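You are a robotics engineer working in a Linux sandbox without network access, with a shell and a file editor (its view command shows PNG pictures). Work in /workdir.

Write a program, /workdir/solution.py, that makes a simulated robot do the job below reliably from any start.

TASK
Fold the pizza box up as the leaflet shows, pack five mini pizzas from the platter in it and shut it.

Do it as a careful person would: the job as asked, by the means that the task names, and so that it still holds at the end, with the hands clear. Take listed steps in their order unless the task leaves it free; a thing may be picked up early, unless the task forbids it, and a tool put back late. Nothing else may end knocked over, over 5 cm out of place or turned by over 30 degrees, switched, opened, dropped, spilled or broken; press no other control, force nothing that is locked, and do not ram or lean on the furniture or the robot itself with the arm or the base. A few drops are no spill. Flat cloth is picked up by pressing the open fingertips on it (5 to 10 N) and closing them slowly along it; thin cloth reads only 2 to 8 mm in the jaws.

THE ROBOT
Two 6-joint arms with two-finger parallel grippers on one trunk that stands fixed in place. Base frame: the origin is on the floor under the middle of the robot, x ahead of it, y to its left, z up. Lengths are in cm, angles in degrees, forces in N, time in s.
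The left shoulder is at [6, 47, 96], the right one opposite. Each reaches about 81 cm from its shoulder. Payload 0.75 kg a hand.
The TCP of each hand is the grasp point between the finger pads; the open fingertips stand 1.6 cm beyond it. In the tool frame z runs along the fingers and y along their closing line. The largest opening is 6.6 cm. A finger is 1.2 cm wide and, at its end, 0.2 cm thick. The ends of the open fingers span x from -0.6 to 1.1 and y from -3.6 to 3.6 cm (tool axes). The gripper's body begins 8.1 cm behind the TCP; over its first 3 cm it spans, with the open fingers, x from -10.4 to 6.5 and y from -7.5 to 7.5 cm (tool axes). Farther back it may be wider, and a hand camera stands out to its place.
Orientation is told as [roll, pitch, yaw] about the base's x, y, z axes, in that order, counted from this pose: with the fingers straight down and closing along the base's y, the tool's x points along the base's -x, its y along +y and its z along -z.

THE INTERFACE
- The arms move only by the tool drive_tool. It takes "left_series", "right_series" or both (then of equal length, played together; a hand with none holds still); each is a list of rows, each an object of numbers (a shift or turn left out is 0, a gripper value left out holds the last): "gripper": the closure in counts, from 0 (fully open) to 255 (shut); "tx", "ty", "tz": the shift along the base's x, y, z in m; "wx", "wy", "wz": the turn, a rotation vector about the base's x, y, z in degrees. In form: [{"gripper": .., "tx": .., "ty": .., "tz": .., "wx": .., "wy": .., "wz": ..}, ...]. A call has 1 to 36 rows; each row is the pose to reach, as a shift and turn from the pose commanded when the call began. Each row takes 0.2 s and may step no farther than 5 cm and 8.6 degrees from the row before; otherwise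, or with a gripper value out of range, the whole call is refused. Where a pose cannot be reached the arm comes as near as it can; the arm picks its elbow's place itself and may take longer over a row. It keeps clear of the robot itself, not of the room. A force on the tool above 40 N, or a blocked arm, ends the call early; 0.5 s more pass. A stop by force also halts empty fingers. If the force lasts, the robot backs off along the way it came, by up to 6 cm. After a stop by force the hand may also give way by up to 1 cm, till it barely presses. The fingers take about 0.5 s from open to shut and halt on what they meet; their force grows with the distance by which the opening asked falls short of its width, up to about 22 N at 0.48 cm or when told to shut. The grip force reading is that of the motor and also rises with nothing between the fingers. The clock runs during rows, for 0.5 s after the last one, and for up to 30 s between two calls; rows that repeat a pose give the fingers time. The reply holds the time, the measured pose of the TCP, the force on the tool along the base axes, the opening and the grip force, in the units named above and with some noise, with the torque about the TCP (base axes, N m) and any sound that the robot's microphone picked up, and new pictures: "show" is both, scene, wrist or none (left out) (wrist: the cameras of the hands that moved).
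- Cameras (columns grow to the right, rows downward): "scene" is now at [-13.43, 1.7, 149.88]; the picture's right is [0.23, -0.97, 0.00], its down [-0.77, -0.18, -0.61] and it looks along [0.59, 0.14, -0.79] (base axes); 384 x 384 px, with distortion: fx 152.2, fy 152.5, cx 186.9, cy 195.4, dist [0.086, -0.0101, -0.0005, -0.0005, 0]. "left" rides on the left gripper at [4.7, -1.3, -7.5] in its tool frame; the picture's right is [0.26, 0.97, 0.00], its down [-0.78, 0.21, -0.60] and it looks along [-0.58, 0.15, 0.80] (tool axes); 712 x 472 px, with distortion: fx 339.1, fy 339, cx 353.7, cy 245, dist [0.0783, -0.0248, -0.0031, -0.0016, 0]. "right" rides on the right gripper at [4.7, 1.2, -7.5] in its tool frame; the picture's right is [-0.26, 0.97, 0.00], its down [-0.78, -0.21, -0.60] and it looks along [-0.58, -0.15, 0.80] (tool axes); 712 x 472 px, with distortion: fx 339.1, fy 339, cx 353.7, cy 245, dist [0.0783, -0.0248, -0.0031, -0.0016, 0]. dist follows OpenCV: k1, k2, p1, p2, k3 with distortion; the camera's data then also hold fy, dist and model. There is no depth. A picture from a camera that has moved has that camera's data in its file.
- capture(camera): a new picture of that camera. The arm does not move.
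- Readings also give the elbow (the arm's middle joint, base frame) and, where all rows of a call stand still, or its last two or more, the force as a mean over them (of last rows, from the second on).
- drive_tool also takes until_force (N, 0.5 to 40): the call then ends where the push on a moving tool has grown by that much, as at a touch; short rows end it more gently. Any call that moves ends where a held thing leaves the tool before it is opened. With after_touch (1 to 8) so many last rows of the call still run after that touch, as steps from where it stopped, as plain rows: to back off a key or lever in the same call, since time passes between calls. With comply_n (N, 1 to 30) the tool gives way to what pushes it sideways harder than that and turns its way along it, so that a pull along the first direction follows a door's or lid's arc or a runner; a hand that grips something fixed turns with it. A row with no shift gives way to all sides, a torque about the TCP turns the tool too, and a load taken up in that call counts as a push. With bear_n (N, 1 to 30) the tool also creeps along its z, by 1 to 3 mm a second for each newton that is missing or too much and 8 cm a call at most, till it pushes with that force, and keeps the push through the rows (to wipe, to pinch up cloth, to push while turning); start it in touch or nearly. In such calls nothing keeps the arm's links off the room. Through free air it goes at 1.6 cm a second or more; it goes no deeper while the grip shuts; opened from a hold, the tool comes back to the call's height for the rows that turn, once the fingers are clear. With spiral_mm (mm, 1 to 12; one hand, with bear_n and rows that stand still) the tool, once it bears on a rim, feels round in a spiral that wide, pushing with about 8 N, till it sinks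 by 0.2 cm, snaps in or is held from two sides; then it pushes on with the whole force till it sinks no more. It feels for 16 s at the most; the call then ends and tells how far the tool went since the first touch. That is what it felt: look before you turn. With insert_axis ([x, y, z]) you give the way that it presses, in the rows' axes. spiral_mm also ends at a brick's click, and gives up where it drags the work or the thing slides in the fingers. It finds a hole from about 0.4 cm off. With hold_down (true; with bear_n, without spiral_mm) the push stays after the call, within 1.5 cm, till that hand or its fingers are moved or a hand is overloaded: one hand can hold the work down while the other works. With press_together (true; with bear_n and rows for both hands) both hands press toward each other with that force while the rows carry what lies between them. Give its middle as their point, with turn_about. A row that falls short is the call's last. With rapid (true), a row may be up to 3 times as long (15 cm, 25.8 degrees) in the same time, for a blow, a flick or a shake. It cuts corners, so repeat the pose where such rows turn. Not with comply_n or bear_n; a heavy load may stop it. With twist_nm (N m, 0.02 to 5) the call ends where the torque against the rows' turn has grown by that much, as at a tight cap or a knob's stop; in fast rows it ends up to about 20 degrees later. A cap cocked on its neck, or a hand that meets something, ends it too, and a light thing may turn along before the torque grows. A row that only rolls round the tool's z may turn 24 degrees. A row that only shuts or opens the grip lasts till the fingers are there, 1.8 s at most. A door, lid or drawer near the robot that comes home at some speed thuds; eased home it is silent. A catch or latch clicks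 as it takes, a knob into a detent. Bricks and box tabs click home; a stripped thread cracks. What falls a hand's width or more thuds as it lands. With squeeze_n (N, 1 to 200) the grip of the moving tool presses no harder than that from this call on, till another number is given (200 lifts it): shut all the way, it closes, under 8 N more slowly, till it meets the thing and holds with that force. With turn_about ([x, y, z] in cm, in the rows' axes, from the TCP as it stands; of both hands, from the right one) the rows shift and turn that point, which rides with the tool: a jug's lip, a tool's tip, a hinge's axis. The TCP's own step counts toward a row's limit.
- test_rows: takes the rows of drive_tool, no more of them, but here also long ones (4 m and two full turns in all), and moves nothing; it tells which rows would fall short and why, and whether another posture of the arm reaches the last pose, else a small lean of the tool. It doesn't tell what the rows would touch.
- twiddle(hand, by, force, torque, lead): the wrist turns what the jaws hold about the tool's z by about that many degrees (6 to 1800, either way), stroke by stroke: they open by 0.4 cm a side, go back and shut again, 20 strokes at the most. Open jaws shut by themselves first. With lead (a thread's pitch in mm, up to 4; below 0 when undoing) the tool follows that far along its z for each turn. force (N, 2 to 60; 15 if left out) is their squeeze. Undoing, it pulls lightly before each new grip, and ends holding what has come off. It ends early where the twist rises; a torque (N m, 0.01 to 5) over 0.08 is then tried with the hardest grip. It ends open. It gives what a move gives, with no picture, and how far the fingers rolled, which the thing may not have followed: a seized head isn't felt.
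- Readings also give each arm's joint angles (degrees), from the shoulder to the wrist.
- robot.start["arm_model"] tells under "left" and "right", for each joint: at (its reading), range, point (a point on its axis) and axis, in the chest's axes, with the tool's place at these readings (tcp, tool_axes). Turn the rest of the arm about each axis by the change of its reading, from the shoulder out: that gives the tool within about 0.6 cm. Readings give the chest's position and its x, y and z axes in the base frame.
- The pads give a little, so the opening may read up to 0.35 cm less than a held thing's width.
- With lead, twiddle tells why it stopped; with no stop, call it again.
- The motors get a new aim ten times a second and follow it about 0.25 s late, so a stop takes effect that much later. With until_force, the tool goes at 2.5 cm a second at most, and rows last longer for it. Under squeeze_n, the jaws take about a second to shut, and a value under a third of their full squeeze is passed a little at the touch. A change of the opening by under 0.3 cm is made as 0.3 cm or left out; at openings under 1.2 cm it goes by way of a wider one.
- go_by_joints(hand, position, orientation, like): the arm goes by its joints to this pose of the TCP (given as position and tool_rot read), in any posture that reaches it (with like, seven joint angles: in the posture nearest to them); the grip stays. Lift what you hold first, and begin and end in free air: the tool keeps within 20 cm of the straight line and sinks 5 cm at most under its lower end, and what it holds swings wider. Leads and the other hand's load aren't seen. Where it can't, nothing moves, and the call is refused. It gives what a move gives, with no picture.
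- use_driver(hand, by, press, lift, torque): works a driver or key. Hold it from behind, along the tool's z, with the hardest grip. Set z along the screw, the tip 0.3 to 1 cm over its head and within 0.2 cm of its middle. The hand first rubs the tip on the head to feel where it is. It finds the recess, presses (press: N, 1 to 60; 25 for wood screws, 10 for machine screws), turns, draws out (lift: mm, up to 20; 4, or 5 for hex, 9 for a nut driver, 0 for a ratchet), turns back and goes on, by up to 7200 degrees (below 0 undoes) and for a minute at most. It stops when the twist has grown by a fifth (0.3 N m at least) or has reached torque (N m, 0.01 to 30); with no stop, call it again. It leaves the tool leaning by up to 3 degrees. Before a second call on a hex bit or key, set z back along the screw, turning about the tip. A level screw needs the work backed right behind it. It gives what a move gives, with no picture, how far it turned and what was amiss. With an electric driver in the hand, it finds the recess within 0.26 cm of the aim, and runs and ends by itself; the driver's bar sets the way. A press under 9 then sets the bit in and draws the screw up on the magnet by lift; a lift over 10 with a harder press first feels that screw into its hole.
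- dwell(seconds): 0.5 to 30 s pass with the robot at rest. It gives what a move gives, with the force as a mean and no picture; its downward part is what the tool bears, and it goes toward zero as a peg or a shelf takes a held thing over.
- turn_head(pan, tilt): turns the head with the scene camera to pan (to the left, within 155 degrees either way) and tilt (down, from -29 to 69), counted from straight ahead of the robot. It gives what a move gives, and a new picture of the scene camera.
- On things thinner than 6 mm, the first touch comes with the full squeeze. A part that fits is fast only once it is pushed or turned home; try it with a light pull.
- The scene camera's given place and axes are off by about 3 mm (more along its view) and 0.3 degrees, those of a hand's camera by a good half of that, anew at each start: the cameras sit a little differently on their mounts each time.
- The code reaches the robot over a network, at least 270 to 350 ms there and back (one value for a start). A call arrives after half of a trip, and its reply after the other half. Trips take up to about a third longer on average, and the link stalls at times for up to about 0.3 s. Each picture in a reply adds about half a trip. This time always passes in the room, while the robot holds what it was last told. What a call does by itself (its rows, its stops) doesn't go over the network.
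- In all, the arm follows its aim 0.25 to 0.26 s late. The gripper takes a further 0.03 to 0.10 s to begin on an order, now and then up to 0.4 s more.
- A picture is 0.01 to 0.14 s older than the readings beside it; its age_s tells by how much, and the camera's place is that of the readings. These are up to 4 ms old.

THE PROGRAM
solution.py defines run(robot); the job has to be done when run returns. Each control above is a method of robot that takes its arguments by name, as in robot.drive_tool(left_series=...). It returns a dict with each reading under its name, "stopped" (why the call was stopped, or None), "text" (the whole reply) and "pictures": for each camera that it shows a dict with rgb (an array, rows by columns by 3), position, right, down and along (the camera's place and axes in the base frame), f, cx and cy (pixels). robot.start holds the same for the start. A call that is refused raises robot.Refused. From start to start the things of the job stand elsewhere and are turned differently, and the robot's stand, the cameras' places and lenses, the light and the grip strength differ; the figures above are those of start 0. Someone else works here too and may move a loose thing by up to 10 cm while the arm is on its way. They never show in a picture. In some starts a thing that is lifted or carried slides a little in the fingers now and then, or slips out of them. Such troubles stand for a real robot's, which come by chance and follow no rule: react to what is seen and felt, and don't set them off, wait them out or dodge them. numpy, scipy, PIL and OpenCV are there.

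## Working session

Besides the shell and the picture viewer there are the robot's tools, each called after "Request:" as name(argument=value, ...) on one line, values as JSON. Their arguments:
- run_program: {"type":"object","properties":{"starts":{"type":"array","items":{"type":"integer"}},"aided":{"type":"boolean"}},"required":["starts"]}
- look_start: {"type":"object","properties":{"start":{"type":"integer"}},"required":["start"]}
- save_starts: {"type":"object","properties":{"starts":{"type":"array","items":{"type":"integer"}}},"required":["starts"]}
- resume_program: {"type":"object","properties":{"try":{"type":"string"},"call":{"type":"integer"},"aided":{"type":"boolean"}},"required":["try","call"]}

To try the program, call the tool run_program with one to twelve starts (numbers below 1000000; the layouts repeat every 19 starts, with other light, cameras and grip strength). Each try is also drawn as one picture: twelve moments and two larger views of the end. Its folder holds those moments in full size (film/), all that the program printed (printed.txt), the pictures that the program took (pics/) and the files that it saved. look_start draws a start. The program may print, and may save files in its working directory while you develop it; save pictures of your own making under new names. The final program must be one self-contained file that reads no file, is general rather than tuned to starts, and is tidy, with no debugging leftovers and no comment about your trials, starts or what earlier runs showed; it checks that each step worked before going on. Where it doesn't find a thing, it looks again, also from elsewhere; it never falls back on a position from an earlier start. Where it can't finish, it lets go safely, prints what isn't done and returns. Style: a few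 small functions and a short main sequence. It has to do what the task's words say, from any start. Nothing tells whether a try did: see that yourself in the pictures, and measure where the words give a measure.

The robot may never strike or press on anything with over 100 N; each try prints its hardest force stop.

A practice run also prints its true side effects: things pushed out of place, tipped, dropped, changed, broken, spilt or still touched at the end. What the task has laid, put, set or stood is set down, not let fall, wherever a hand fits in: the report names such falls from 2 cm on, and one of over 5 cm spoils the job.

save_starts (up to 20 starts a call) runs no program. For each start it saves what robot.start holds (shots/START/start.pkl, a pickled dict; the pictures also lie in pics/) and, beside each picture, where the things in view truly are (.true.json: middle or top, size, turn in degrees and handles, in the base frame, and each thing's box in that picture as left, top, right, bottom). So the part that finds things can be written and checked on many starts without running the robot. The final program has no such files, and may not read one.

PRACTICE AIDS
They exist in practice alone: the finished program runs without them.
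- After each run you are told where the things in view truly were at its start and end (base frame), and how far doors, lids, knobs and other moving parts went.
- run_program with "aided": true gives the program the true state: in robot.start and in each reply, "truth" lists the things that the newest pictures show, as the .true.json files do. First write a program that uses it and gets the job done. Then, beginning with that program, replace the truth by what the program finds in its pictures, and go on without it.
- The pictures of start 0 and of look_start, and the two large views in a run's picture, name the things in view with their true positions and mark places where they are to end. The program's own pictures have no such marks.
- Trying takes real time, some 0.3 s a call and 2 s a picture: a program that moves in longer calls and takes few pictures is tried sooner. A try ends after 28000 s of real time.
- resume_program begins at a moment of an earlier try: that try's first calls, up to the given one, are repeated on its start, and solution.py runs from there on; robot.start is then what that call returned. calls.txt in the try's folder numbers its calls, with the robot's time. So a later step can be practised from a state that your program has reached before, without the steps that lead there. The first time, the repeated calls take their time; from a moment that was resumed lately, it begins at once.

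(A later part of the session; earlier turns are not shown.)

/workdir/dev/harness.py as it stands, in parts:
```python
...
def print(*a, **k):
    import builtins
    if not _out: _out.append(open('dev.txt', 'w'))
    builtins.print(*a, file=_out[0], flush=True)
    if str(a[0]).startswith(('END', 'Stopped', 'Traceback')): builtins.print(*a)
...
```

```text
truly, parts that move: pizza box front wall turns from 90 (shut) to 0 (open) degrees: -0 at the start, -0.1 to 99.5 on the way, 89.4 at the end; pizza box wall top turns from 90 (shut) to 0 (open) degrees: 0 at the start, 0 to 97.7 on the way, 89.1 at the end; pizza box left front ear turns from 90 (shut) to 0 (open) degrees: -0 at the start, -1.7 to 145.1 on the way, 89.6 at the end; pizza box inner wall turns from 90 (shut) to 0 (open) degrees: 0 at the start, 0 to 111.8 on the way, 90 at the end; pizza box left side turns from 90 (shut) to 0 (open) degrees: 0 at the start, 0 to 135.4 on the way, 89.4 at the end; pizza box right front ear turns from 90 (shut) to 0 (open) degrees: -0 at the start, -7 to 141.3 on the way, 89.6 at the end; pizza box right side turns from 90 (shut) to 0 (open) degrees: 0 at the start, 0 to 138.5 on the way, 89.4 at the end; pizza box back wall turns from 90 (shut) to 0 (open) degrees: -0 at the start, -0.2 to 90.5 on the way, 87.5 at the end

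start 115: the program ran to its end; ended at 1538 s after 522 calls; force stops 0; side effects: none; picture: runs/071_start115/film.png
truly, at the start (base frame, cm): pizza box middle [37.2, 8.8, 74.1], turned -14.0 degrees; mini pizza middle [42.3, -36.9, 76.0], turned 53.0 degrees; pizza box inside top [37.2, 9.0, 74.3], turned -14.0 degrees; mini pizza middle [39.5, -27.9, 76.0], turned -17.0 degrees; mini pizza middle [45.8, -22.0, 76.0], turned -157.0 degrees; mini pizza middle [48.4, -31.1, 76.0], turned -87.0 degrees; mini pizza middle [54.6, -25.2, 76.0], turned 133.0 degrees; pizza box front wall middle [34.2, -3.4, 74.1], turned to -0.0 degrees (shut 90.0, open 0.0); pizza box left front ear middle [22.4, -0.7, 74.1], turned to -0.0 degrees (shut 90.0, open 0.0); pizza box wall top middle [33.5, -6.1, 74.1], turned to -0.0 degrees (shut 90.0, open 0.0); pizza box inner wall middle [32.9, -8.7, 74.1], turned to 0.0 degrees (shut 90.0, open 0.0); pizza box left side middle [25.5, 11.7, 74.1], turned to 0.0 degrees (shut 90.0, open 0.0); platter middle [45.5, -28.0, 74.6], turned 133.0 degrees; pizza box right front ear middle [45.8, -6.5, 74.1], turned to -0.0 degrees (shut 90.0, open 0.0); pizza box right side middle [48.9, 5.9, 74.1], turned to 0.0 degrees (shut 90.0, open 0.0); pizza box left back ear middle [28.5, 23.9, 74.1], turned to 0.0 degrees (shut 90.0, open 0.0)
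truly, at the end (base frame, cm): pizza box middle [40.1, 0.2, 74.1], turned -2.0 degrees; pizza box inside top [40.1, 0.4, 74.3], turned -2.0 degrees; platter middle [45.5, -28.0, 74.6], turned 133.0 degrees; pizza box left back ear middle [33.5, 10.3, 76.6], turned to 89.4 degrees (shut 90.0, open 0.0); pizza box wall top middle [39.8, -9.7, 79.0], turned to 90.3 degrees (shut 90.0, open 0.0); pizza box back wall middle [40.5, 10.4, 76.6], turned to 87.6 degrees (shut 90.0, open 0.0); pizza box front wall middle [39.7, -10.0, 76.6], turned to 89.4 degrees (shut 90.0, open 0.0); pizza box inner wall middle [39.8, -9.3, 76.6], turned to 88.9 degrees (shut 90.0, open 0.0); pizza box lid flap middle [39.8, -8.8, 76.3], turned to 85.4 degrees (shut 90.0, open 0.0); pizza box right back ear middle [47.4, 9.8, 76.6], turned to 89.6 degrees (shut 90.0, open 0.0); pizza box lid middle [40.1, 0.9, 78.6], turned to 94.3 degrees (shut 90.0, open 0.0); pizza box left side middle [30.4, 0.5, 76.6], turned to 89.5 degrees (shut 90.0, open 0.0); pizza box right lid wing middle [49.1, 0.3, 76.7], turned to 97.6 degrees (shut 90.0, open 0.0); pizza box right side middle [49.8, -0.2, 76.6], turned to 89.5 degrees (shut 90.0, open 0.0)
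truly, parts that move: pizza box front wall turns from 90 (shut) to 0 (open) degrees: -0 at the start, -0.1 to 100.1 on the way, 89.4 at the end; pizza box left front ear turns from 90 (shut) to 0 (open) degrees: -0 at the start, -6.4 to 145.5 on the way, 89.6 at the end; pizza box wall top turns from 90 (shut) to 0 (open) degrees: -0 at the start, -0 to 95.2 on the way, 90.3 at the end; pizza box inner wall turns from 90 (shut) to 0 (open) degrees: 0 at the start, 0 to 112.2 on the way, 88.9 at the end; pizza box left side turns from 90 (shut) to 0 (open) degrees: 0 at the start, 0 to 138.3 on the way, 89.5 at the end; pizza box right front ear turns from 90 (shut) to 0 (open) degrees: -0 at the start, -10.4 to 140.9 on the way, 89.6 at the end; pizza box right side turns from 90 (shut) to 0 (open) degrees: 0 at the start, 0 to 140.1 on the way, 89.5 at the end; pizza box left back ear turns from 90 (shut) to 0 (open) degrees: 0 at the start, -6.4 to 172 on the way, 89.4 at the end

start 116: the program ran to its end; ended at 1734 s after 586 calls; force stops 0; side effects: none; picture: runs/071_start116/film.png
truly, at the start (base frame, cm): pizza box middle [36.3, 11.6, 74.1], turned -23.0 degrees; mini pizza middle [43.3, -40.2, 76.0], turned 39.0 degrees; pizza box inside top [36.4, 11.8, 74.3], turned -23.0 degrees; mini pizza middle [47.2, -31.7, 76.0], turned 109.0 degrees; mini pizza middle [41.8, -25.0, 76.0], turned -111.0 degrees; mini pizza middle [32.6, -26.9, 76.0], turned -41.0 degrees; mini pizza middle [37.9, -33.6, 76.0], turned 179.0 degrees; pizza box front wall middle [31.4, 0.1, 74.1], turned to -0.0 degrees (shut 90.0, open 0.0); pizza box wall top middle [30.3, -2.4, 74.1], turned to -0.0 degrees (shut 90.0, open 0.0); pizza box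 inner wall middle [29.2, -4.9, 74.1], turned to 0.0 degrees (shut 90.0, open 0.0); pizza box right front ear middle [42.4, -4.8, 74.1], turned to -0.0 degrees (shut 90.0, open 0.0); pizza box right side middle [47.4, 6.9, 74.1], turned to 0.0 degrees (shut 90.0, open 0.0); pizza box left side middle [25.2, 16.4, 74.1], turned to 0.0 degrees (shut 90.0, open 0.0); platter middle [41.2, -30.9, 74.6], turned 39.0 degrees; pizza box back wall middle [41.3, 23.2, 74.1], turned to -0.0 degrees (shut 90.0, open 0.0); pizza box right back ear middle [52.3, 18.4, 74.1], turned to 0.0 degrees (shut 90.0, open 0.0)
truly, at the end (base frame, cm): pizza box middle [39.5, 0.2, 74.1], turned -2.0 degrees; pizza box inside top [39.5, 0.4, 74.3], turned -2.0 degrees; mini pizza middle [35.5, 5.1, 75.1], turned -19.0 degrees; platter middle [41.2, -30.9, 74.6], turned 39.0 degrees; pizza box wall top middle [39.2, -9.6, 79.0], turned to 82.2 degrees (shut 90.0, open 0.0); pizza box left back ear middle [32.8, 10.3, 76.6], turned to 89.7 degrees (shut 90.0, open 0.0); pizza box left front ear middle [32.5, -9.4, 76.6], turned to 89.6 degrees (shut 90.0, open 0.0); pizza box front wall middle [39.2, -9.9, 76.6], turned to 89.5 degrees (shut 90.0, open 0.0); pizza box back wall middle [39.8, 10.5, 76.6], turned to 87.5 degrees (shut 90.0, open 0.0); pizza box inner wall middle [39.2, -9.2, 76.7], turned to 96.8 degrees (shut 90.0, open 0.0); pizza box lid flap middle [39.2, -8.8, 76.7], turned to 86.4 degrees (shut 90.0, open 0.0); pizza box right back ear middle [46.8, 9.9, 76.6], turned to 89.7 degrees (shut 90.0, open 0.0); pizza box left lid wing middle [30.3, 0.9, 76.9], turned to 90.3 degrees (shut 90.0, open 0.0); pizza box lid middle [39.5, 0.9, 78.8], turned to 93.4 degrees (shut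 90.0, open 0.0); pizza box left side middle [29.8, 0.5, 76.6], turned to 89.3 degrees (shut 90.0, open 0.0); pizza box right lid wing middle [48.5, 0.4, 76.9], turned to 96.3 degrees (shut 90.0, open 0.0)
truly, parts that move: pizza box front wall turns from 90 (shut) to 0 (open) degrees: -0 at the start, -0.1 to 99.3 on the way, 89.5 at the end; pizza box wall top turns from 90 (shut) to 0 (open) degrees: -0 at the start, -0 to 82.4 on the way, 82.2 at the end; pizza box inner wall turns from 90 (shut) to 0 (open) degrees: 0 at the start, -0.2 to 117.8 on the way, 96.8 at the end; pizza box right front ear turns from 90 (shut) to 0 (open) degrees: -0 at the start, -7.3 to 140.5 on the way, 89.6 at the end; pizza box right side turns from 90 (shut) to 0 (open) degrees: 0 at the start, 0 to 138.2 on the way, 89.3 at the end; pizza box left side turns from 90 (shut) to 0 (open) degrees: 0 at the start, 0 to 132 on the way, 89.3 at the end; pizza box back wall turns from 90 (shut) to 0 (open) degrees: -0 at the start, -0.5 to 90.5 on the way, 87.5 at the end; pizza box right back ear turns from 90 (shut) to 0 (open) degrees: 0 at the start, -7.2 to 171.8 on the way, 89.7 at the end

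start 117: the program ran to its end; ended at 1520 s after 516 calls; force stops 0; side effects: none; picture: runs/071_start117/film.png
truly, at the start (base frame, cm): pizza box middle [45.9, 6.6, 74.1], turned 10.0 degrees; mini pizza middle [47.8, -23.2, 76.0], turned 46.0 degrees; pizza box inside top [45.9, 6.8, 74.3], turned 10.0 degrees; mini pizza middle [42.9, -31.3, 76.0], turned -24.0 degrees; mini pizza middle [51.5, -31.9, 76.0], turned 116.0 degrees; mini pizza middle [56.3, -23.8, 76.0], turned -174.0 degrees; mini pizza middle [39.3, -22.6, 76.0], turned -94.0 degrees; pizza box left side middle [34.1, 4.5, 74.1], turned to 0.0 degrees (shut 90.0, open 0.0); pizza box left front ear middle [36.2, -8.0, 74.1], turned to -0.0 degrees (shut 90.0, open 0.0); pizza box front wall middle [48.1, -5.8, 74.1], turned to -0.0 degrees (shut 90.0, open 0.0); platter middle [47.5, -27.4, 74.6], turned -94.0 degrees; pizza box left back ear middle [32.0, 16.9, 74.1], turned to 0.0 degrees (shut 90.0, open 0.0); pizza box wall top middle [48.5, -8.5, 74.1], turned to 0.0 degrees (shut 90.0, open 0.0); pizza box inner wall middle [49.0, -11.2, 74.1], turned to 0.0 degrees (shut 90.0, open 0.0); pizza box back wall middle [43.8, 19.0, 74.1], turned to -0.0 degrees (shut 90.0, open 0.0); pizza box right side middle [57.8, 8.6, 74.1], turned to 0.0 degrees (shut 90.0, open 0.0)
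truly, at the end (base frame, cm): pizza box middle [39.9, -0.7, 74.1], turned -3.0 degrees; pizza box inside top [39.9, -0.5, 74.3], turned -3.0 degrees; platter middle [47.5, -27.4, 74.6], turned -94.0 degrees; pizza box wall top middle [39.4, -10.6, 79.0], turned to 88.0 degrees (shut 90.0, open 0.0); pizza box left front ear middle [32.7, -10.2, 76.6], turned to 89.6 degrees (shut 90.0, open 0.0); pizza box left back ear middle [33.4, 9.4, 76.6], turned to 90.3 degrees (shut 90.0, open 0.0); pizza box front wall middle [39.4, -10.9, 76.6], turned to 89.4 degrees (shut 90.0, open 0.0); pizza box inner wall middle [39.5, -10.2, 76.6], turned to 91.2 degrees (shut 90.0, open 0.0); pizza box lid flap middle [39.5, -9.7, 76.4], turned to 86.1 degrees (shut 90.0, open 0.0); pizza box back wall middle [40.4, 9.5, 76.6], turned to 88.0 degrees (shut 90.0, open 0.0); pizza box right back ear middle [47.3, 8.7, 76.6], turned to 90.3 degrees (shut 90.0, open 0.0); pizza box lid middle [39.9, -0.1, 78.7], turned to 93.7 degrees (shut 90.0, open 0.0); pizza box left side middle [30.3, -0.3, 76.6], turned to 89.4 degrees (shut 90.0, open 0.0); pizza box right lid wing middle [48.9, -0.8, 76.8], turned to 96.1 degrees (shut 90.0, open 0.0); pizza box right side middle [49.6, -1.2, 76.6], turned to 89.4 degrees (shut 90.0, open 0.0)
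truly, parts that move: pizza box left side turns from 90 (shut) to 0 (open) degrees: 0 at the start, 0 to 136.6 on the way, 89.4 at the end; pizza box left front ear turns from 90 (shut) to 0 (open) degrees: -0 at the start, -3.9 to 144 on the way, 89.6 at the end; pizza box front wall turns from 90 (shut) to 0 (open) degrees: -0 at the start, -0.1 to 99.2 on the way, 89.4 at the end; pizza box left back ear turns from 90 (shut) to 0 (open) degrees: 0 at the start, -3.8 to 170.7 on the way, 90.3 at the end; pizza box wall top turns from 90 (shut) to 0 (open) degrees: 0 at the start, 0 to 97.7 on the way, 88 at the end; pizza box inner wall turns from 90 (shut) to 0 (open) degrees: 0 at the start, 0 to 117.7 on the way, 91.2 at the end; pizza box back wall turns from 90 (shut) to 0 (open) degrees: -0 at the start, -0.1 to 90.5 on the way, 88 at the end; pizza box right side turns from 90 (shut) to 0 (open) degrees: 0 at the start, 0 to 137.5 on the way, 89.4 at the end

start 118: the program ran to its end; ended at 1619 s after 556 calls; force stops 2, the hardest at 47 N; side effects: none; picture: runs/071_start118/film.png
truly, at the start (base frame, cm): pizza box middle [40.0, 5.6, 74.1], turned -21.0 degrees; mini pizza middle [46.0, -36.5, 76.0], turned -125.0 degrees; pizza box inside top [40.0, 5.8, 74.3], turned -21.0 degrees; mini pizza middle [41.1, -28.5, 76.0], turned -55.0 degrees; mini pizza middle [54.5, -35.8, 76.0], turned 95.0 degrees; mini pizza middle [49.6, -27.8, 76.0], turned 165.0 degrees; mini pizza middle [37.6, -37.2, 76.0], turned 15.0 degrees; platter middle [45.7, -32.3, 74.6], turned 95.0 degrees; pizza box left front ear middle [24.1, -1.9, 74.1], turned to -0.0 degrees (shut 90.0, open 0.0); pizza box left side middle [28.7, 10.0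, 74.1], turned to 0.0 degrees (shut 90.0, open 0.0); pizza box front wall middle [35.4, -6.1, 74.1], turned to -0.0 degrees (shut 90.0, open 0.0); pizza box wall top middle [34.4, -8.7, 74.1], turned to 0.0 degrees (shut 90.0, open 0.0); pizza box inner wall middle [33.4, -11.2, 74.1], turned to 0.0 degrees (shut 90.0, open 0.0); pizza box left back ear middle [33.3, 21.7, 74.1], turned to 0.0 degrees (shut 90.0, open 0.0); pizza box right front ear middle [46.6, -10.6, 74.1], turned to -0.0 degrees (shut 90.0, open 0.0); pizza box back wall middle [44.5, 17.3, 74.1], turned to -0.0 degrees (shut 90.0, open 0.0)
truly, at the end (base frame, cm): pizza box middle [38.9, -0.4, 74.1], turned -3.0 degrees; pizza box inside top [38.9, -0.2, 74.3], turned -3.0 degrees; platter middle [45.7, -32.3, 74.6], turned 95.0 degrees; pizza box wall top middle [38.4, -10.2, 79.0], turned to 89.2 degrees (shut 90.0, open 0.0); pizza box left back ear middle [32.4, 9.8, 76.5], turned to 89.5 degrees (shut 90.0, open 0.0); pizza box front wall middle [38.4, -10.5, 76.6], turned to 89.4 degrees (shut 90.0, open 0.0); pizza box back wall middle [39.4, 9.9, 76.6], turned to 87.5 degrees (shut 90.0, open 0.0); pizza box inner wall middle [38.4, -9.8, 76.6], turned to 89.9 degrees (shut 90.0, open 0.0); pizza box lid flap middle [38.5, -9.4, 76.5], turned to 85.7 degrees (shut 90.0, open 0.0); pizza box right back ear middle [46.3, 9.2, 76.6], turned to 89.6 degrees (shut 90.0, open 0.0); pizza box lid middle [38.9, 0.4, 78.7], turned to 94.0 degrees (shut 90.0, open 0.0); pizza box left side middle [29.3, 0.1, 76.6], turned to 90.3 degrees (shut 90.0, open 0.0); pizza box right lid wing middle [47.9, -0.3, 76.8], turned to 95.5 degrees (shut 90.0, open 0.0); pizza box right side middle [48.5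, -0.8, 76.6], turned to 89.4 degrees (shut 90.0, open 0.0)
truly, parts that move: pizza box left front ear turns from 90 (shut) to 0 (open) degrees: -0 at the start, -2.9 to 142.4 on the way, 89.6 at the end; pizza box left side turns from 90 (shut) to 0 (open) degrees: 0 at the start, 0 to 136.2 on the way, 90.3 at the end; pizza box front wall turns from 90 (shut) to 0 (open) degrees: -0 at the start, -0.1 to 98.3 on the way, 89.4 at the end; pizza box wall top turns from 90 (shut) to 0 (open) degrees: 0 at the start, 0 to 89.5 on the way, 89.2 at the end; pizza box inner wall turns from 90 (shut) to 0 (open) degrees: 0 at the start, 0 to 110.9 on the way, 89.9 at the end; pizza box left back ear turns from 90 (shut) to 0 (open) degrees: 0 at the start, -2.9 to 172 on the way, 89.5 at the end; pizza box right front ear turns from 90 (shut) to 0 (open) degrees: -0 at the start, -8.3 to 142.9 on the way, 89.6 at the end; pizza box back wall turns from 90 (shut) to 0 (open) degrees: -0 at the start, -0.1 to 90.5 on the way, 87.5 at the end
Trying again to fold the side+: stopped in row 20 (left hand): the force on the tool passed its limit at 47 N (the readings are from after the stop); the commanded pose is now the measured one
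Trying again to lift the edge of the wing+: stopped in row 14 (left hand): the force on the tool passed its limit at 46 N (the readings are from after the stop); the commanded pose is now the measured one

start 119: the program ran to its end; ended at 1797 s after 617 calls; force stops 2, the hardest at 40 N; side effects: none; picture: runs/071_start119/film.png
truly, at the start (base frame, cm): pizza box middle [41.7, 12.0, 74.1], turned -5.0 degrees; mini pizza middle [52.1, -33.6, 76.0], turned 131.0 degrees; pizza box inside top [41.7, 12.2, 74.3], turned -5.0 degrees; mini pizza middle [43.7, -35.2, 76.0], turned -9.0 degrees; mini pizza middle [46.3, -26.2, 76.0], turned 61.0 degrees; mini pizza middle [38.0, -27.8, 76.0], turned -79.0 degrees; mini pizza middle [54.7, -24.6, 76.0], turned -159.0 degrees; pizza box left front ear middle [28.6, 0.4, 74.1], turned to -0.0 degrees (shut 90.0, open 0.0); pizza box front wall middle [40.6, -0.5, 74.1], turned to -0.0 degrees (shut 90.0, open 0.0); pizza box wall top middle [40.4, -3.3, 74.1], turned to 0.0 degrees (shut 90.0, open 0.0); pizza box left side middle [29.7, 13.1, 74.1], turned to 0.0 degrees (shut 90.0, open 0.0); pizza box inner wall middle [40.1, -5.9, 74.1], turned to 0.0 degrees (shut 90.0, open 0.0); platter middle [47.1, -30.3, 74.6], turned -79.0 degrees; pizza box right front ear middle [52.6, -1.7, 74.1], turned to -0.0 degrees (shut 90.0, open 0.0); pizza box left back ear middle [30.8, 25.5, 74.1], turned to 0.0 degrees (shut 90.0, open 0.0); pizza box right side middle [53.7, 10.9, 74.1], turned to 0.0 degrees (shut 90.0, open 0.0)
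truly, at the end (base frame, cm): pizza box middle [40.3, -1.7, 74.1], turned -6.0 degrees; pizza box inside top [40.3, -1.6, 74.3], turned -6.0 degrees; mini pizza middle [36.8, 3.6, 75.1], turned -53.0 degrees; platter middle [47.1, -30.3, 74.6], turned -79.0 degrees; pizza box wall top middle [39.2, -11.5, 79.0], turned to 88.3 degrees (shut 90.0, open 0.0); pizza box left front ear middle [32.5, -10.8, 76.6], turned to 89.6 degrees (shut 90.0, open 0.0); pizza box left back ear middle [34.4, 8.8, 76.6], turned to 89.8 degrees (shut 90.0, open 0.0); pizza box front wall middle [39.2, -11.9, 76.6], turned to 89.4 degrees (shut 90.0, open 0.0); pizza box inner wall middle [39.3, -11.2, 76.6], turned to 90.9 degrees (shut 90.0, open 0.0); pizza box lid flap middle [39.3, -10.7, 76.5], turned to 85.9 degrees (shut 90.0, open 0.0); pizza box back wall middle [41.4, 8.5, 76.6], turned to 87.6 degrees (shut 90.0, open 0.0); pizza box right back ear middle [48.3, 7.3, 76.6], turned to 89.8 degrees (shut 90.0, open 0.0); pizza box lid middle [40.4, -1.1, 78.7], turned to 93.9 degrees (shut 90.0, open 0.0); pizza box left side middle [30.7, -0.7, 76.6], turned to 89.4 degrees (shut 90.0, open 0.0); pizza box right lid wing middle [49.3, -2.3, 76.8], turned to 95.0 degrees (shut 90.0, open 0.0); pizza box right side middle [49.9, -2.8, 76.6], turned to 89.4 degrees (shut 90.0, open 0.0)
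truly, parts that move: pizza box left front ear turns from 90 (shut) to 0 (open) degrees: -0 at the start, -4.6 to 146.7 on the way, 89.6 at the end; pizza box front wall turns from 90 (shut) to 0 (open) degrees: -0 at the start, -0.1 to 99.9 on the way, 89.4 at the end; pizza box wall top turns from 90 (shut) to 0 (open) degrees: 0 at the start, 0 to 97.5 on the way, 88.3 at the end; pizza box left side turns from 90 (shut) to 0 (open) degrees: 0 at the start, 0 to 137.2 on the way, 89.4 at the end; pizza box inner wall turns from 90 (shut) to 0 (open) degrees: 0 at the start, -0.1 to 112.4 on the way, 90.9 at the end; pizza box right front ear turns from 90 (shut) to 0 (open) degrees: -0 at the start, -0.4 to 140.8 on the way, 89.6 at the end; pizza box left back ear turns from 90 (shut) to 0 (open) degrees: 0 at the start, -4.6 to 172 on the way, 89.8 at the end; pizza box right side turns from 90 (shut) to 0 (open) degrees: 0 at the start, 0 to 134.2 on the way, 89.4 at the end
Trying again to lift the edge of the side+: stopped in row 9 (left hand): the force on the tool passed its limit at 40 N (the readings are from after the stop); the commanded pose is now the measured one
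Trying again to fold the side+: stopped in row 4 (left hand): the force on the tool passed its limit at 40 N (the readings are from after the stop); the commanded pose is now the measured one

start 120: the program ran to its end; ended at 1685 s after 541 calls; force stops 0; side effects: none; picture: runs/071_start120/film.png
truly, at the start (base frame, cm): pizza box middle [46.6, 15.2, 74.1], turned -12.0 degrees; mini pizza middle [50.6, -31.6, 76.0], turned -154.0 degrees; pizza box inside top [46.7, 15.4, 74.3], turned -12.0 degrees; mini pizza middle [50.1, -22.2, 76.0], turned -84.0 degrees; mini pizza middle [58.3, -35.1, 76.0], turned 66.0 degrees; mini pizza middle [42.8, -28.1, 76.0], turned -14.0 degrees; mini pizza middle [57.9, -25.7, 76.0], turned 136.0 degrees; pizza box left front ear middle [32.1, 5.3, 74.1], turned to -0.0 degrees (shut 90.0, open 0.0); pizza box front wall middle [44.0, 2.9, 74.1], turned to -0.0 degrees (shut 90.0, open 0.0); pizza box wall top middle [43.4, 0.2, 74.1], turned to -0.0 degrees (shut 90.0, open 0.0); pizza box inner wall middle [42.8, -2.4, 74.1], turned to 0.0 degrees (shut 90.0, open 0.0); pizza box left side middle [34.8, 17.7, 74.1], turned to 0.0 degrees (shut 90.0, open 0.0); pizza box right front ear middle [55.7, 0.2, 74.1], turned to -0.0 degrees (shut 90.0, open 0.0); platter middle [52.3, -27.8, 74.6], turned 66.0 degrees; pizza box right side middle [58.4, 12.6, 74.1], turned to 0.0 degrees (shut 90.0, open 0.0); pizza box left back ear middle [37.5, 30.0, 74.1], turned to 0.0 degrees (shut 90.0, open 0.0)
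truly, at the end (base frame, cm): pizza box middle [38.6, -0.5, 74.1], turned -8.0 degrees; pizza box inside top [38.6, -0.4, 74.3], turned -8.0 degrees; pizza box wall top middle [37.2, -10.3, 79.0], turned to 83.7 degrees (shut 90.0, open 0.0); pizza box left back ear middle [33.1, 10.2, 76.6], turned to 90.1 degrees (shut 90.0, open 0.0); pizza box front wall middle [37.2, -10.6, 76.6], turned to 89.4 degrees (shut 90.0, open 0.0); pizza box left front ear middle [30.5, -9.3, 76.6], turned to 89.6 degrees (shut 90.0, open 0.0); pizza box inner wall middle [37.3, -9.9, 76.7], turned to 95.4 degrees (shut 90.0, open 0.0); pizza box lid flap middle [37.3, -9.5, 76.8], turned to 87.0 degrees (shut 90.0, open 0.0); pizza box back wall middle [40.1, 9.6, 76.6], turned to 87.8 degrees (shut 90.0, open 0.0); platter middle [52.3, -27.8, 74.6], turned 66.0 degrees; pizza box right back ear middle [46.9, 8.2, 76.6], turned to 90.1 degrees (shut 90.0, open 0.0); pizza box left lid wing middle [29.6, 1.1, 77.0], turned to 90.9 degrees (shut 90.0, open 0.0); pizza box left side middle [29.0, 0.8, 76.6], turned to 89.2 degrees (shut 90.0, open 0.0); pizza box lid middle [38.7, 0.1, 78.8], turned to 92.8 degrees (shut 90.0, open 0.0); pizza box right lid wing middle [47.6, -1.5, 77.0], turned to 95.5 degrees (shut 90.0, open 0.0); pizza box right side middle [48.2, -1.9, 76.6], turned to 89.3 degrees (shut 90.0, open 0.0)
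truly, parts that move: pizza box left front ear turns from 90 (shut) to 0 (open) degrees: -0 at the start, -0.2 to 140.5 on the way, 89.6 at the end; pizza box front wall turns from 90 (shut) to 0 (open) degrees: -0 at the start, -0.1 to 99.8 on the way, 89.4 at the end; pizza box wall top turns from 90 (shut) to 0 (open) degrees: -0 at the start, -0 to 83.9 on the way, 83.7 at the end; pizza box inner wall turns from 90 (shut) to 0 (open) degrees: 0 at the start, 0 to 114.1 on the way, 95.4 at the end; pizza box left side turns from 90 (shut) to 0 (open) degrees: 0 at the start, 0 to 134.1 on the way, 89.2 at the end; pizza box right front ear turns from 90 (shut) to 0 (open) degrees: -0 at the start, -5.6 to 141.1 on the way, 89.6 at the end; pizza box right side turns from 90 (shut) to 0 (open) degrees: 0 at the start, 0 to 138.8 on the way, 89.3 at the end; pizza box left back ear turns from 90 (shut) to 0 (open) degrees: 0 at the start, -0.1 to 172 on the way, 90.1 at the end

start 103: the program ran to its end; ended at 1670 s after 561 calls; force stops 0; side effects: none; picture: runs/071_start103/film.png
truly, at the start (base frame, cm): pizza box middle [43.7, 5.3, 74.1], turned 6.0 degrees; mini pizza middle [41.8, -37.8, 76.0], turned -79.0 degrees; pizza box inside top [43.6, 5.5, 74.3], turned 6.0 degrees; mini pizza middle [38.1, -29.2, 76.0], turned -149.0 degrees; mini pizza middle [36.4, -44.4, 76.0], turned 61.0 degrees; mini pizza middle [32.6, -35.8, 76.0], turned -9.0 degrees; mini pizza middle [47.2, -31.3, 76.0], turned 141.0 degrees; pizza box left front ear middle [33.0, -8.7, 74.1], turned to -0.0 degrees (shut 90.0, open 0.0); pizza box left side middle [31.7, 4.0, 74.1], turned to 0.0 degrees (shut 90.0, open 0.0); pizza box front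 wall middle [45.0, -7.2, 74.1], turned to -0.0 degrees (shut 90.0, open 0.0); pizza box wall top middle [45.3, -9.9, 74.1], turned to 0.0 degrees (shut 90.0, open 0.0); pizza box inner wall middle [45.6, -12.6, 74.1], turned to 0.0 degrees (shut 90.0, open 0.0); pizza box left back ear middle [30.3, 16.5, 74.1], turned to 0.0 degrees (shut 90.0, open 0.0); platter middle [38.6, -35.2, 74.6], turned 141.0 degrees; pizza box back wall middle [42.3, 17.8, 74.1], turned to -0.0 degrees (shut 90.0, open 0.0); pizza box right front ear middle [57.0, -6.1, 74.1], turned to -0.0 degrees (shut 90.0, open 0.0)
truly, at the end (base frame, cm): pizza box middle [40.1, -1.0, 74.1], turned -6.0 degrees; mini pizza middle [44.3, 3.5, 75.1], turned -122.0 degrees; pizza box inside top [40.1, -0.8, 74.3], turned -6.0 degrees; platter middle [38.6, -35.2, 74.6], turned 141.0 degrees; pizza box wall top middle [39.1, -10.8, 79.0], turned to 88.4 degrees (shut 90.0, open 0.0); pizza box front wall middle [39.0, -11.1, 76.6], turned to 89.4 degrees (shut 90.0, open 0.0); pizza box left back ear middle [34.2, 9.5, 76.6], turned to 89.6 degrees (shut 90.0, open 0.0); pizza box inner wall middle [39.1, -10.4, 76.6], turned to 90.7 degrees (shut 90.0, open 0.0); pizza box lid flap middle [39.2, -10.0, 76.6], turned to 86.0 degrees (shut 90.0, open 0.0); pizza box back wall middle [41.2, 9.2, 76.6], turned to 87.5 degrees (shut 90.0, open 0.0); pizza box right back ear middle [48.1, 8.1, 76.6], turned to 89.6 degrees (shut 90.0, open 0.0); pizza box lid middle [40.2, -0.3, 78.7], turned to 93.7 degrees (shut 90.0, open 0.0); pizza box left side middle [30.5, 0.0, 76.6], turned to 89.4 degrees (shut 90.0, open 0.0); pizza box right lid wing middle [49.1, -1.5, 76.9], turned to 97.3 degrees (shut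 90.0, open 0.0); pizza box right side middle [49.7, -2.0, 76.6], turned to 89.4 degrees (shut 90.0, open 0.0)
truly, parts that move: pizza box left front ear turns from 90 (shut) to 0 (open) degrees: -0 at the start, -1.9 to 142.7 on the way, 89.6 at the end; pizza box left side turns from 90 (shut) to 0 (open) degrees: 0 at the start, 0 to 135.6 on the way, 89.4 at the end; pizza box front wall turns from 90 (shut) to 0 (open) degrees: -0 at the start, -0.1 to 98.5 on the way, 89.4 at the end; pizza box wall top turns from 90 (shut) to 0 (open) degrees: 0 at the start, 0 to 96.4 on the way, 88.4 at the end; pizza box inner wall turns from 90 (shut) to 0 (open) degrees: 0 at the start, -0.2 to 112.8 on the way, 90.7 at the end; pizza box left back ear turns from 90 (shut) to 0 (open) degrees: 0 at the start, -1.9 to 172 on the way, 89.6 at the end; pizza box back wall turns from 90 (shut) to 0 (open) degrees: -0 at the start, -0.2 to 90.5 on the way, 87.5 at the end; pizza box right front ear turns from 90 (shut) to 0 (open) degrees: -0 at the start, -2.2 to 141.8 on the way, 89.6 at the end

start 105: the program ran to its end; ended at 1736 s after 579 calls; force stops 1, the hardest at 43 N; side effects: none; picture: runs/071_start105/film.png
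truly, at the start (base frame, cm): pizza box middle [38.8, 8.1, 74.1], turned 4.0 degrees; mini pizza middle [61.4, -34.8, 76.0], turned 150.0 degrees; pizza box inside top [38.8, 8.2, 74.3], turned 4.0 degrees; mini pizza middle [48.4, -23.9, 76.0], turned -130.0 degrees; mini pizza middle [52.8, -38.6, 76.0], turned 80.0 degrees; mini pizza middle [46.2, -33.0, 76.0], turned -60.0 degrees; mini pizza middle [54.9, -29.4, 76.0], turned 10.0 degrees; pizza box left front ear middle [27.7, -5.5, 74.1], turned to -0.0 degrees (shut 90.0, open 0.0); pizza box left side middle [26.7, 7.2, 74.1], turned to 0.0 degrees (shut 90.0, open 0.0); pizza box front wall middle [39.7, -4.5, 74.1], turned to -0.0 degrees (shut 90.0, open 0.0); pizza box wall top middle [39.9, -7.2, 74.1], turned to -0.0 degrees (shut 90.0, open 0.0); pizza box inner wall middle [40.1, -9.9, 74.1], turned to 0.0 degrees (shut 90.0, open 0.0); pizza box left back ear middle [25.8, 19.7, 74.1], turned to 0.0 degrees (shut 90.0, open 0.0); pizza box right front ear middle [51.8, -3.7, 74.1], turned to -0.0 degrees (shut 90.0, open 0.0); pizza box back wall middle [37.8, 20.6, 74.1], turned to -0.0 degrees (shut 90.0, open 0.0); pizza box right side middle [50.8, 9.0, 74.1], turned to 0.0 degrees (shut 90.0, open 0.0)
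truly, at the end (base frame, cm): pizza box middle [40.4, -1.1, 74.1], turned -3.0 degrees; pizza box inside top [40.4, -0.9, 74.3], turned -3.0 degrees; pizza box wall top middle [39.9, -10.9, 79.0], turned to 89.3 degrees (shut 90.0, open 0.0); pizza box left front ear middle [33.2, -10.6, 76.6], turned to 89.6 degrees (shut 90.0, open 0.0); pizza box front wall middle [39.9, -11.2, 76.6], turned to 89.4 degrees (shut 90.0, open 0.0); pizza box inner wall middle [40.0, -10.5, 76.6], turned to 89.8 degrees (shut 90.0, open 0.0); pizza box left back ear middle [33.9, 9.1, 76.6], turned to 89.5 degrees (shut 90.0, open 0.0); pizza box lid flap middle [40.0, -10.1, 76.6], turned to 86.0 degrees (shut 90.0, open 0.0); platter middle [52.2, -32.6, 74.6], turned -130.0 degrees; pizza box back wall middle [40.9, 9.2, 76.6], turned to 87.5 degrees (shut 90.0, open 0.0); pizza box right back ear middle [47.8, 8.4, 76.6], turned to 89.5 degrees (shut 90.0, open 0.0); pizza box left side middle [30.7, -0.6, 76.6], turned to 89.4 degrees (shut 90.0, open 0.0); pizza box left lid wing middle [31.3, -0.2, 76.8], turned to 90.9 degrees (shut 90.0, open 0.0); pizza box lid middle [40.4, -0.4, 78.7], turned to 93.7 degrees (shut 90.0, open 0.0); pizza box right lid wing middle [49.5, -1.1, 76.8], turned to 94.9 degrees (shut 90.0, open 0.0); pizza box right side middle [50.1, -1.5, 76.6], turned to 89.4 degrees (shut 90.0, open 0.0)
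truly, parts that move: pizza box left front ear turns from 90 (shut) to 0 (open) degrees: -0 at the start, -0.3 to 146.1 on the way, 89.6 at the end; pizza box left side turns from 90 (shut) to 0 (open) degrees: 0 at the start, 0 to 132.8 on the way, 89.4 at the end; pizza box front wall turns from 90 (shut) to 0 (open) degrees: -0 at the start, -0.1 to 101.4 on the way, 89.4 at the end; pizza box wall top turns from 90 (shut) to 0 (open) degrees: -0 at the start, -0 to 89.5 on the way, 89.3 at the end; pizza box inner wall turns from 90 (shut) to 0 (open) degrees: 0 at the start, -0.2 to 111.8 on the way, 89.8 at the end; pizza box left back ear turns from 90 (shut) to 0 (open) degrees: 0 at the start, 0 to 172 on the way, 89.5 at the end; pizza box right front ear turns from 90 (shut) to 0 (open) degrees: -0 at the start, -2.5 to 144.9 on the way, 89.6 at the end; pizza box back wall turns from 90 (shut) to 0 (open) degrees: -0 at the start, -0.2 to 90.5 on the way, 87.5 at the end
Trying again to lift the edge of the wing-: stopped in row 5 (left hand): the force on the tool passed its limit at 43 N (the readings are from after the stop); the commanded pose is now the measured one

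start 107: the program ran to its end; ended at 1584 s after 542 calls; force stops 0; side effects: none; picture: runs/071_start107/film.png
truly, at the start (base frame, cm): pizza box middle [40.1, 6.6, 74.1], turned -1.0 degrees; mini pizza middle [35.9, -25.5, 76.0], turned -84.0 degrees; pizza box inside top [40.1, 6.8, 74.3], turned -1.0 degrees; mini pizza middle [43.7, -29.0, 76.0], turned 136.0 degrees; mini pizza middle [28.6, -31.5, 76.0], turned -14.0 degrees; mini pizza middle [44.2, -38.4, 76.0], turned 66.0 degrees; mini pizza middle [36.4, -35.0, 76.0], turned -154.0 degrees; pizza box left front ear middle [27.9, -5.9, 74.1], turned to -0.0 degrees (shut 90.0, open 0.0); pizza box left side middle [28.1, 6.8, 74.1], turned to 0.0 degrees (shut 90.0, open 0.0); pizza box front wall middle [39.9, -6.0, 74.1], turned to -0.0 degrees (shut 90.0, open 0.0); pizza box wall top middle [39.9, -8.7, 74.1], turned to -0.0 degrees (shut 90.0, open 0.0); pizza box inner wall middle [39.9, -11.4, 74.1], turned to 0.0 degrees (shut 90.0, open 0.0); platter middle [38.1, -31.1, 74.6], turned 66.0 degrees; pizza box left back ear middle [28.3, 19.3, 74.1], turned to 0.0 degrees (shut 90.0, open 0.0); pizza box back wall middle [40.3, 19.2, 74.1], turned to -0.0 degrees (shut 90.0, open 0.0); pizza box right front ear middle [52.0, -6.3, 74.1], turned to -0.0 degrees (shut 90.0, open 0.0)
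truly, at the end (base frame, cm): pizza box middle [39.7, -1.1, 74.1], turned -6.0 degrees; mini pizza middle [43.9, 3.3, 75.1], turned -62.0 degrees; pizza box inside top [39.7, -1.0, 74.3], turned -6.0 degrees; platter middle [38.1, -31.1, 74.6], turned 66.0 degrees; pizza box wall top middle [38.7, -10.9, 79.0], turned to 88.0 degrees (shut 90.0, open 0.0); pizza box left front ear middle [32.0, -10.2, 76.6], turned to 89.6 degrees (shut 90.0, open 0.0); pizza box left back ear middle [33.8, 9.4, 76.6], turned to 89.6 degrees (shut 90.0, open 0.0); pizza box front wall middle [38.7, -11.3, 76.6], turned to 89.4 degrees (shut 90.0, open 0.0); pizza box inner wall middle [38.8, -10.6, 76.6], turned to 91.1 degrees (shut 90.0, open 0.0); pizza box lid flap middle [38.8, -10.1, 76.7], turned to 86.3 degrees (shut 90.0, open 0.0); pizza box back wall middle [40.8, 9.1, 76.6], turned to 87.5 degrees (shut 90.0, open 0.0); pizza box right back ear middle [47.7, 8.0, 76.6], turned to 89.6 degrees (shut 90.0, open 0.0); pizza box left lid wing middle [30.7, 0.2, 76.9], turned to 91.4 degrees (shut 90.0, open 0.0); pizza box lid middle [39.8, -0.4, 78.8], turned to 93.4 degrees (shut 90.0, open 0.0); pizza box left side middle [30.1, -0.2, 76.6], turned to 89.3 degrees (shut 90.0, open 0.0); pizza box right lid wing middle [48.7, -1.6, 76.9], turned to 96.1 degrees (shut 90.0, open 0.0)
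truly, parts that move: pizza box left front ear turns from 90 (shut) to 0 (open) degrees: -0 at the start, -2.3 to 141.5 on the way, 89.6 at the end; pizza box left side turns from 90 (shut) to 0 (open) degrees: 0 at the start, 0 to 135.8 on the way, 89.3 at the end; pizza box front wall turns from 90 (shut) to 0 (open) degrees: -0 at the start, -0.1 to 99 on the way, 89.4 at the end; pizza box wall top turns from 90 (shut) to 0 (open) degrees: -0 at the start, -0 to 88.2 on the way, 88 at the end; pizza box inner wall turns from 90 (shut) to 0 (open) degrees: 0 at the start, 0 to 112 on the way, 91.1 at the end; pizza box left back ear turns from 90 (shut) to 0 (open) degrees: 0 at the start, -2.3 to 172 on the way, 89.6 at the end; pizza box back wall turns from 90 (shut) to 0 (open) degrees: -0 at the start, -0.1 to 90.5 on the way, 87.5 at the end; pizza box right front ear turns from 90 (shut) to 0 (open) degrees: -0 at the start, -0.5 to 139.9 on the way, 89.6 at the end
```

```bash
cd /workdir; cp solution.py tmp/solution_071.py
ls runs/071_start102 runs/071_start114; cat runs/071_start114/printed.txt; python3 - <<'E'
from PIL import Image
import glob
im=Image.open('/workdir/runs/071_start112/film.png'); print(im.size)
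E
```

```text
runs/071_start102:
calls.txt
film
film.png
pics
printed.txt
solution.py

runs/071_start114:
calls.txt
film
film.png
pics
printed.txt
solution.py
Stopped: could not get a steady sight of the blank. Not done: lay out, raise sides, tuck ears, raise front, roll front, raise lid, pack, shut.
(1280, 1000)
```

View /workdir/runs/071_start102/film.png

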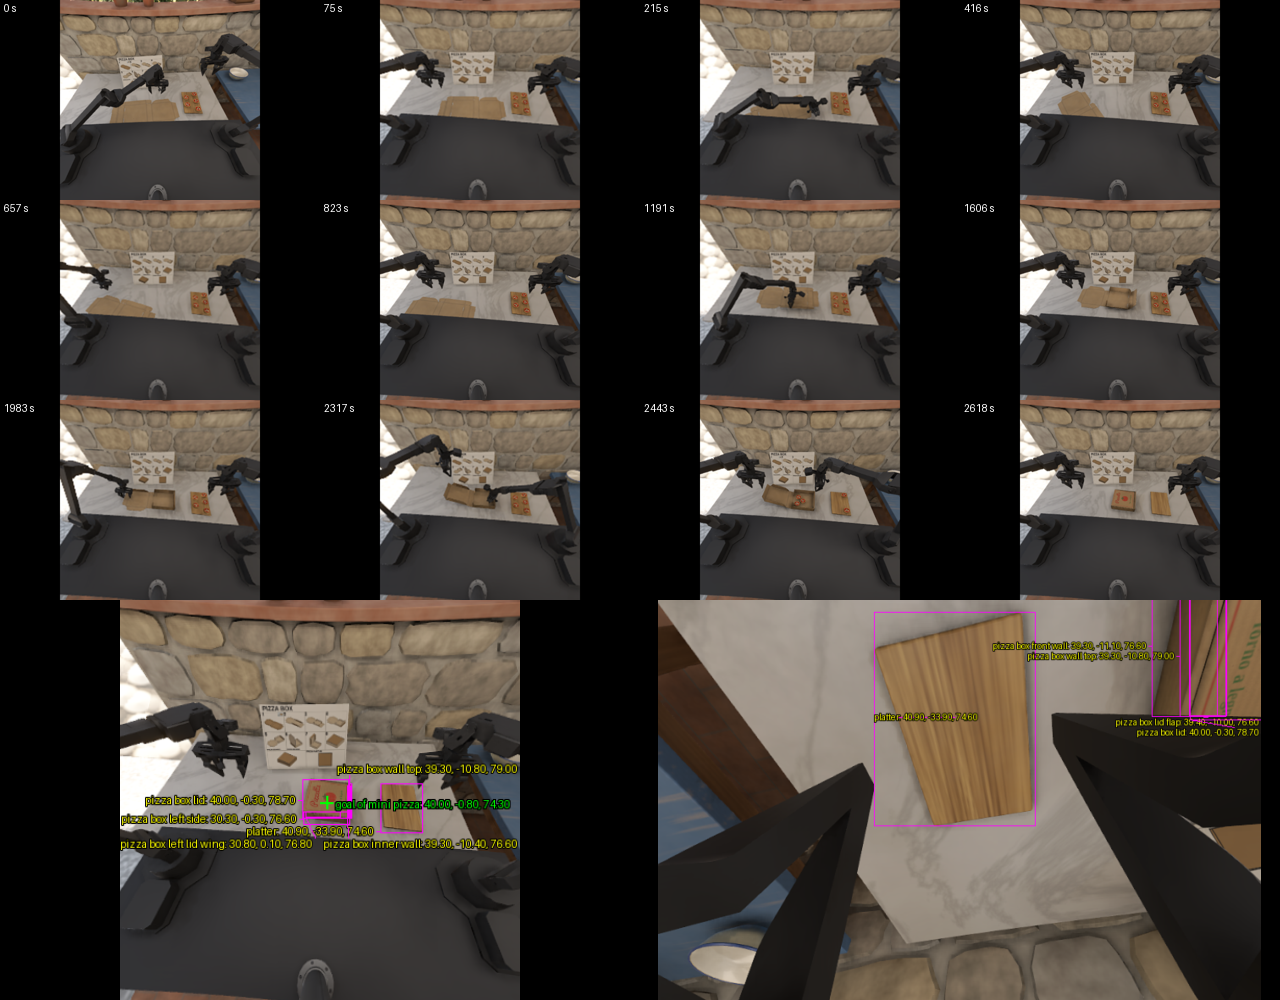

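```bash
cd /workdir/dev; cat top.py | head -40; python3 top.py 0 >/dev/null; cat ../src/b_see.py | sed -n 1,130p
```

```text
from newlib import *
ims=[]
for s in sys.argv[1:]:
    st=pickle.load(open('/workdir/shots/%s/start.pkl'%s,'rb')); pic=st['pictures']['scene']; v=View(pic,*camera_of(pic))
    g=np.stack(np.meshgrid(np.arange(100,-10,-0.2),np.arange(90,-70,-0.2),indexing='ij'),-1)
    im=np.ascontiguousarray(v.from_above(pic['rgb'].astype(np.float32),74.0,g).astype(np.uint8)[...,::-1])
    P=lambda x,y:(int((90-y)*5),int((100-x)*5))
    for x in range(0,100,10): cv2.line(im,P(x,90),P(x,-70),(255,255,0),1); cv2.putText(im,str(x),P(x,90),0,0.45,(0,0,255),1)
    for y in range(-60,90,20): cv2.line(im,P(100,y),P(-10,y),(255,255,0),1); cv2.putText(im,str(y),P(-8,y),0,0.45,(0,0,255),1)
    tb=[t for t in json.load(open('/workdir/shots/%s/pics/000_scene.true.json'%s))['things'] if t['name']=='pizza box'][0]
    b=Box([*tb['centre'][:2],74],tb['yaw'])
    for o in OUTLINES: cv2.polylines(im,[np.array([P(*b.world(flat(p))[:2]) for p in o])],True,(0,255,0),1)
    for y in (47,-47): cv2.circle(im,P(6,y),5,(0,0,255),-1); cv2.circle(im,P(6,y),5*68,(0,0,255),1)
    ims.append(im)
cv2.imwrite('/tmp/m.png',np.vstack([np.hstack(ims[i:i+2]) for i in range(0,len(ims),2)]))
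# ---------------------------------------------------------------- the box

CARD = 0.3
TABLE = 74.0


def mirrored(points):
    return points + [(-u, v) for u, v in points[::-1]]


def make_panels():
    """name: (parent, a point of the crease, direction from the crease outward, outline), all in the flat blank."""
    panels = {
        'base': (None, (0, 0), (0, 0), mirrored([(9.65, -10.16), (9.65, 10.16)])),
        'front': ('base', (0, -10.16), (0, -1), mirrored([(9.75, -14.96), (9.75, -10.16)])),
        'top': ('front', (0, -14.96), (0, -1), mirrored([(9.3, -15.64), (9.3, -14.96)])),
        'inner': ('top', (0, -15.64), (0, -1), mirrored([(9.2, -20.2), (9.3, -15.64)])),
        'back': ('base', (0, 10.16), (0, 1), mirrored([(9.65, 10.16), (9.65, 14.96)])),
        'lid': ('back', (0, 14.96), (0, 1), mirrored([(9.2, 14.96), (9.2, 34.3)])),
        'flap': ('lid', (0, 34.3), (0, 1), mirrored([(8.75, 34.3), (7.6, 38.4)]))}
    for s, k in ((-1, '-'), (1, '+')):
        for name, parent, crease, out, outline in (
                ('side', 'base', (9.65, 0), (1, 0), [(9.65, -9.83), (14.45, -9.83), (14.45, 9.83), (9.65, 9.83)]),
                ('front ear', 'side' + k, (0, -9.83), (0, -1), [(9.95, -15.75), (13.1, -15.75), (14.3, -13.95), (14.3, -9.83), (9.95, -9.83)]),
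                ('back ear', 'side' + k, (0, 9.83), (0, 1), [(9.95, 9.83), (14.3, 9.83), (14.3, 13.5), (13.2, 15.35), (9.95, 15.35)]),
                ('wing', 'lid', (9.2, 26), (1, 0), [(9.2, 15.5), (10.4, 15.85), (11.5, 16.8), (12.4, 18.2), (13.15, 20.1), (13.15, 32.3), (9.2, 33.7)])):
            panels[name + k] = (parent, (s * crease[0], crease[1]), (s * out[0], out[1]), [(s * u, v) for u, v in outline[::s]])
    return panels


PANELS = make_panels()
NAMES = list(PANELS)
OUTLINES = [np.array(panel[3], float) for panel in PANELS.values()]
EDGES = [np.roll(outline, -1, 0) - outline for outline in OUTLINES]
OUTWARD = [np.c_[e[:, 1], -e[:, 0]] / np.linalg.norm(e, axis=1, keepdims=True) for e in EDGES]


def make_samples():
    """Points on the panels' outlines and on the two slots: panel, u, v, outward u, outward v, is a slot."""
    samples = [(0, s * u, -9.55, 0, 1, 1) for s in (-1, 1) for u in np.linspace(3.8, 6.8, 8)]
    for i in range(len(NAMES)):
        for corner, edge, out in zip(OUTLINES[i], EDGES[i], OUTWARD[i]):
            count = max(1, round(np.linalg.norm(edge) / 0.6))
            samples += [(i, *(corner + edge * (k + 0.5) / count), *out, 0) for k in range(count)]
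    return np.array(samples)


SAMPLES = make_samples()


def flat(v):
    return np.array([v[0], v[1], 0.0])


def family(names):
    """Indices of these panels and of all that hang on them."""
    names = set(names)
    for name, panel in PANELS.items():
        if panel[0] in names:
            names.add(name)
    return [NAMES.index(name) for name in names]


class Box:
    """Where the box is and how far each crease is folded."""

    def __init__(self, place, yaw, angles=None):
        self.place, self.yaw = np.array(place, float), wrapped(yaw)
        self.angles = dict(dict.fromkeys(NAMES[1:], 0.0), **(angles or {}))
        self.axes = rz(np.radians(yaw))

    def but(self, shift=(0, 0), turn=0.0, angles=None):
        return Box(self.place + flat(shift), self.yaw + turn, {**self.angles, **(angles or {})})

    def world(self, p):
        return self.place + np.asarray(p, float) @ self.axes.T

    def local(self, p):
        return (p - self.place) @ self.axes

    def hand(self, pose):
        """A hand's pose (TCP, axes, gap, push) taken from the box's axes to the base frame."""
        p, axes, gap, push = pose
        return self.world(p), self.axes @ axes, gap, self.axes @ push

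    def frames(self):
        """For each panel, the turn and shift that take points of the flat blank to the base frame."""
        turns, shifts = [self.axes], [self.place + UP * CARD / 2]
        for name, (parent, crease, out, _) in list(PANELS.items())[1:]:
            (c, s), e, h, i = cos_sin(self.angles[name]), flat(out), flat(crease), NAMES.index(parent)
            fold = np.eye(3) + (c - 1) * (np.outer(e, e) + np.outer(UP, UP)) + s * (np.outer(UP, e) - np.outer(e, UP))
            turns.append(turns[i] @ fold)
            shifts.append(shifts[i] + turns[i] @ (h - fold @ h))
        return np.array(turns), np.array(shifts)

    def point(self, name, p):
        """A point of a panel, given as in the flat blank, in the box's own axes."""
        return self.local(carry(self.frames(), [NAMES.index(name)], [p])[0])


def carry(frames, panels, points):
    return np.einsum('nij,nj->ni', frames[0][panels], points) + frames[1][panels]


def first_hit(frames, eye, points):
    """The nearest panel on each ray from eye through a point (or -1), and the share of the way to the point."""
    nearest, which = np.full(len(points), np.inf), np.full(len(points), -1)
    for i, (turn, shift) in enumerate(zip(*frames)):
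        start, ray = (eye - shift) @ turn, (points - eye) @ turn
        share = -start[2] / np.where(np.abs(ray[:, 2]) < 1e-9, 1e-9, ray[:, 2])
        outside = (start[:2] + share[:, None] * ray[:, :2]) @ OUTWARD[i].T - (OUTLINES[i] * OUTWARD[i]).sum(1)
        hit = (share > 0) & (share < nearest) & (outside.max(1) < 0.17)
        nearest[hit], which[hit] = share[hit], i
    return which, nearest


# ---------------------------------------------------------------- seeing

SILHOUETTE, OVERLAP, SLOT, CREASE = range(4)
CAMERA_PLAY = 0.4, 0.2
CELL, HALF = 0.5, 90
GRID = np.stack(np.meshgrid(np.arange(-20, 100, CELL), np.arange(-80, 110, CELL), indexing='ij'), -1)


def camera_of(picture):
    u, _, v = np.linalg.svd(np.array([picture['right'], picture['down'], picture['along']]).T)
    return u @ v, np.array(picture['position'], float)


def unit(v):
```

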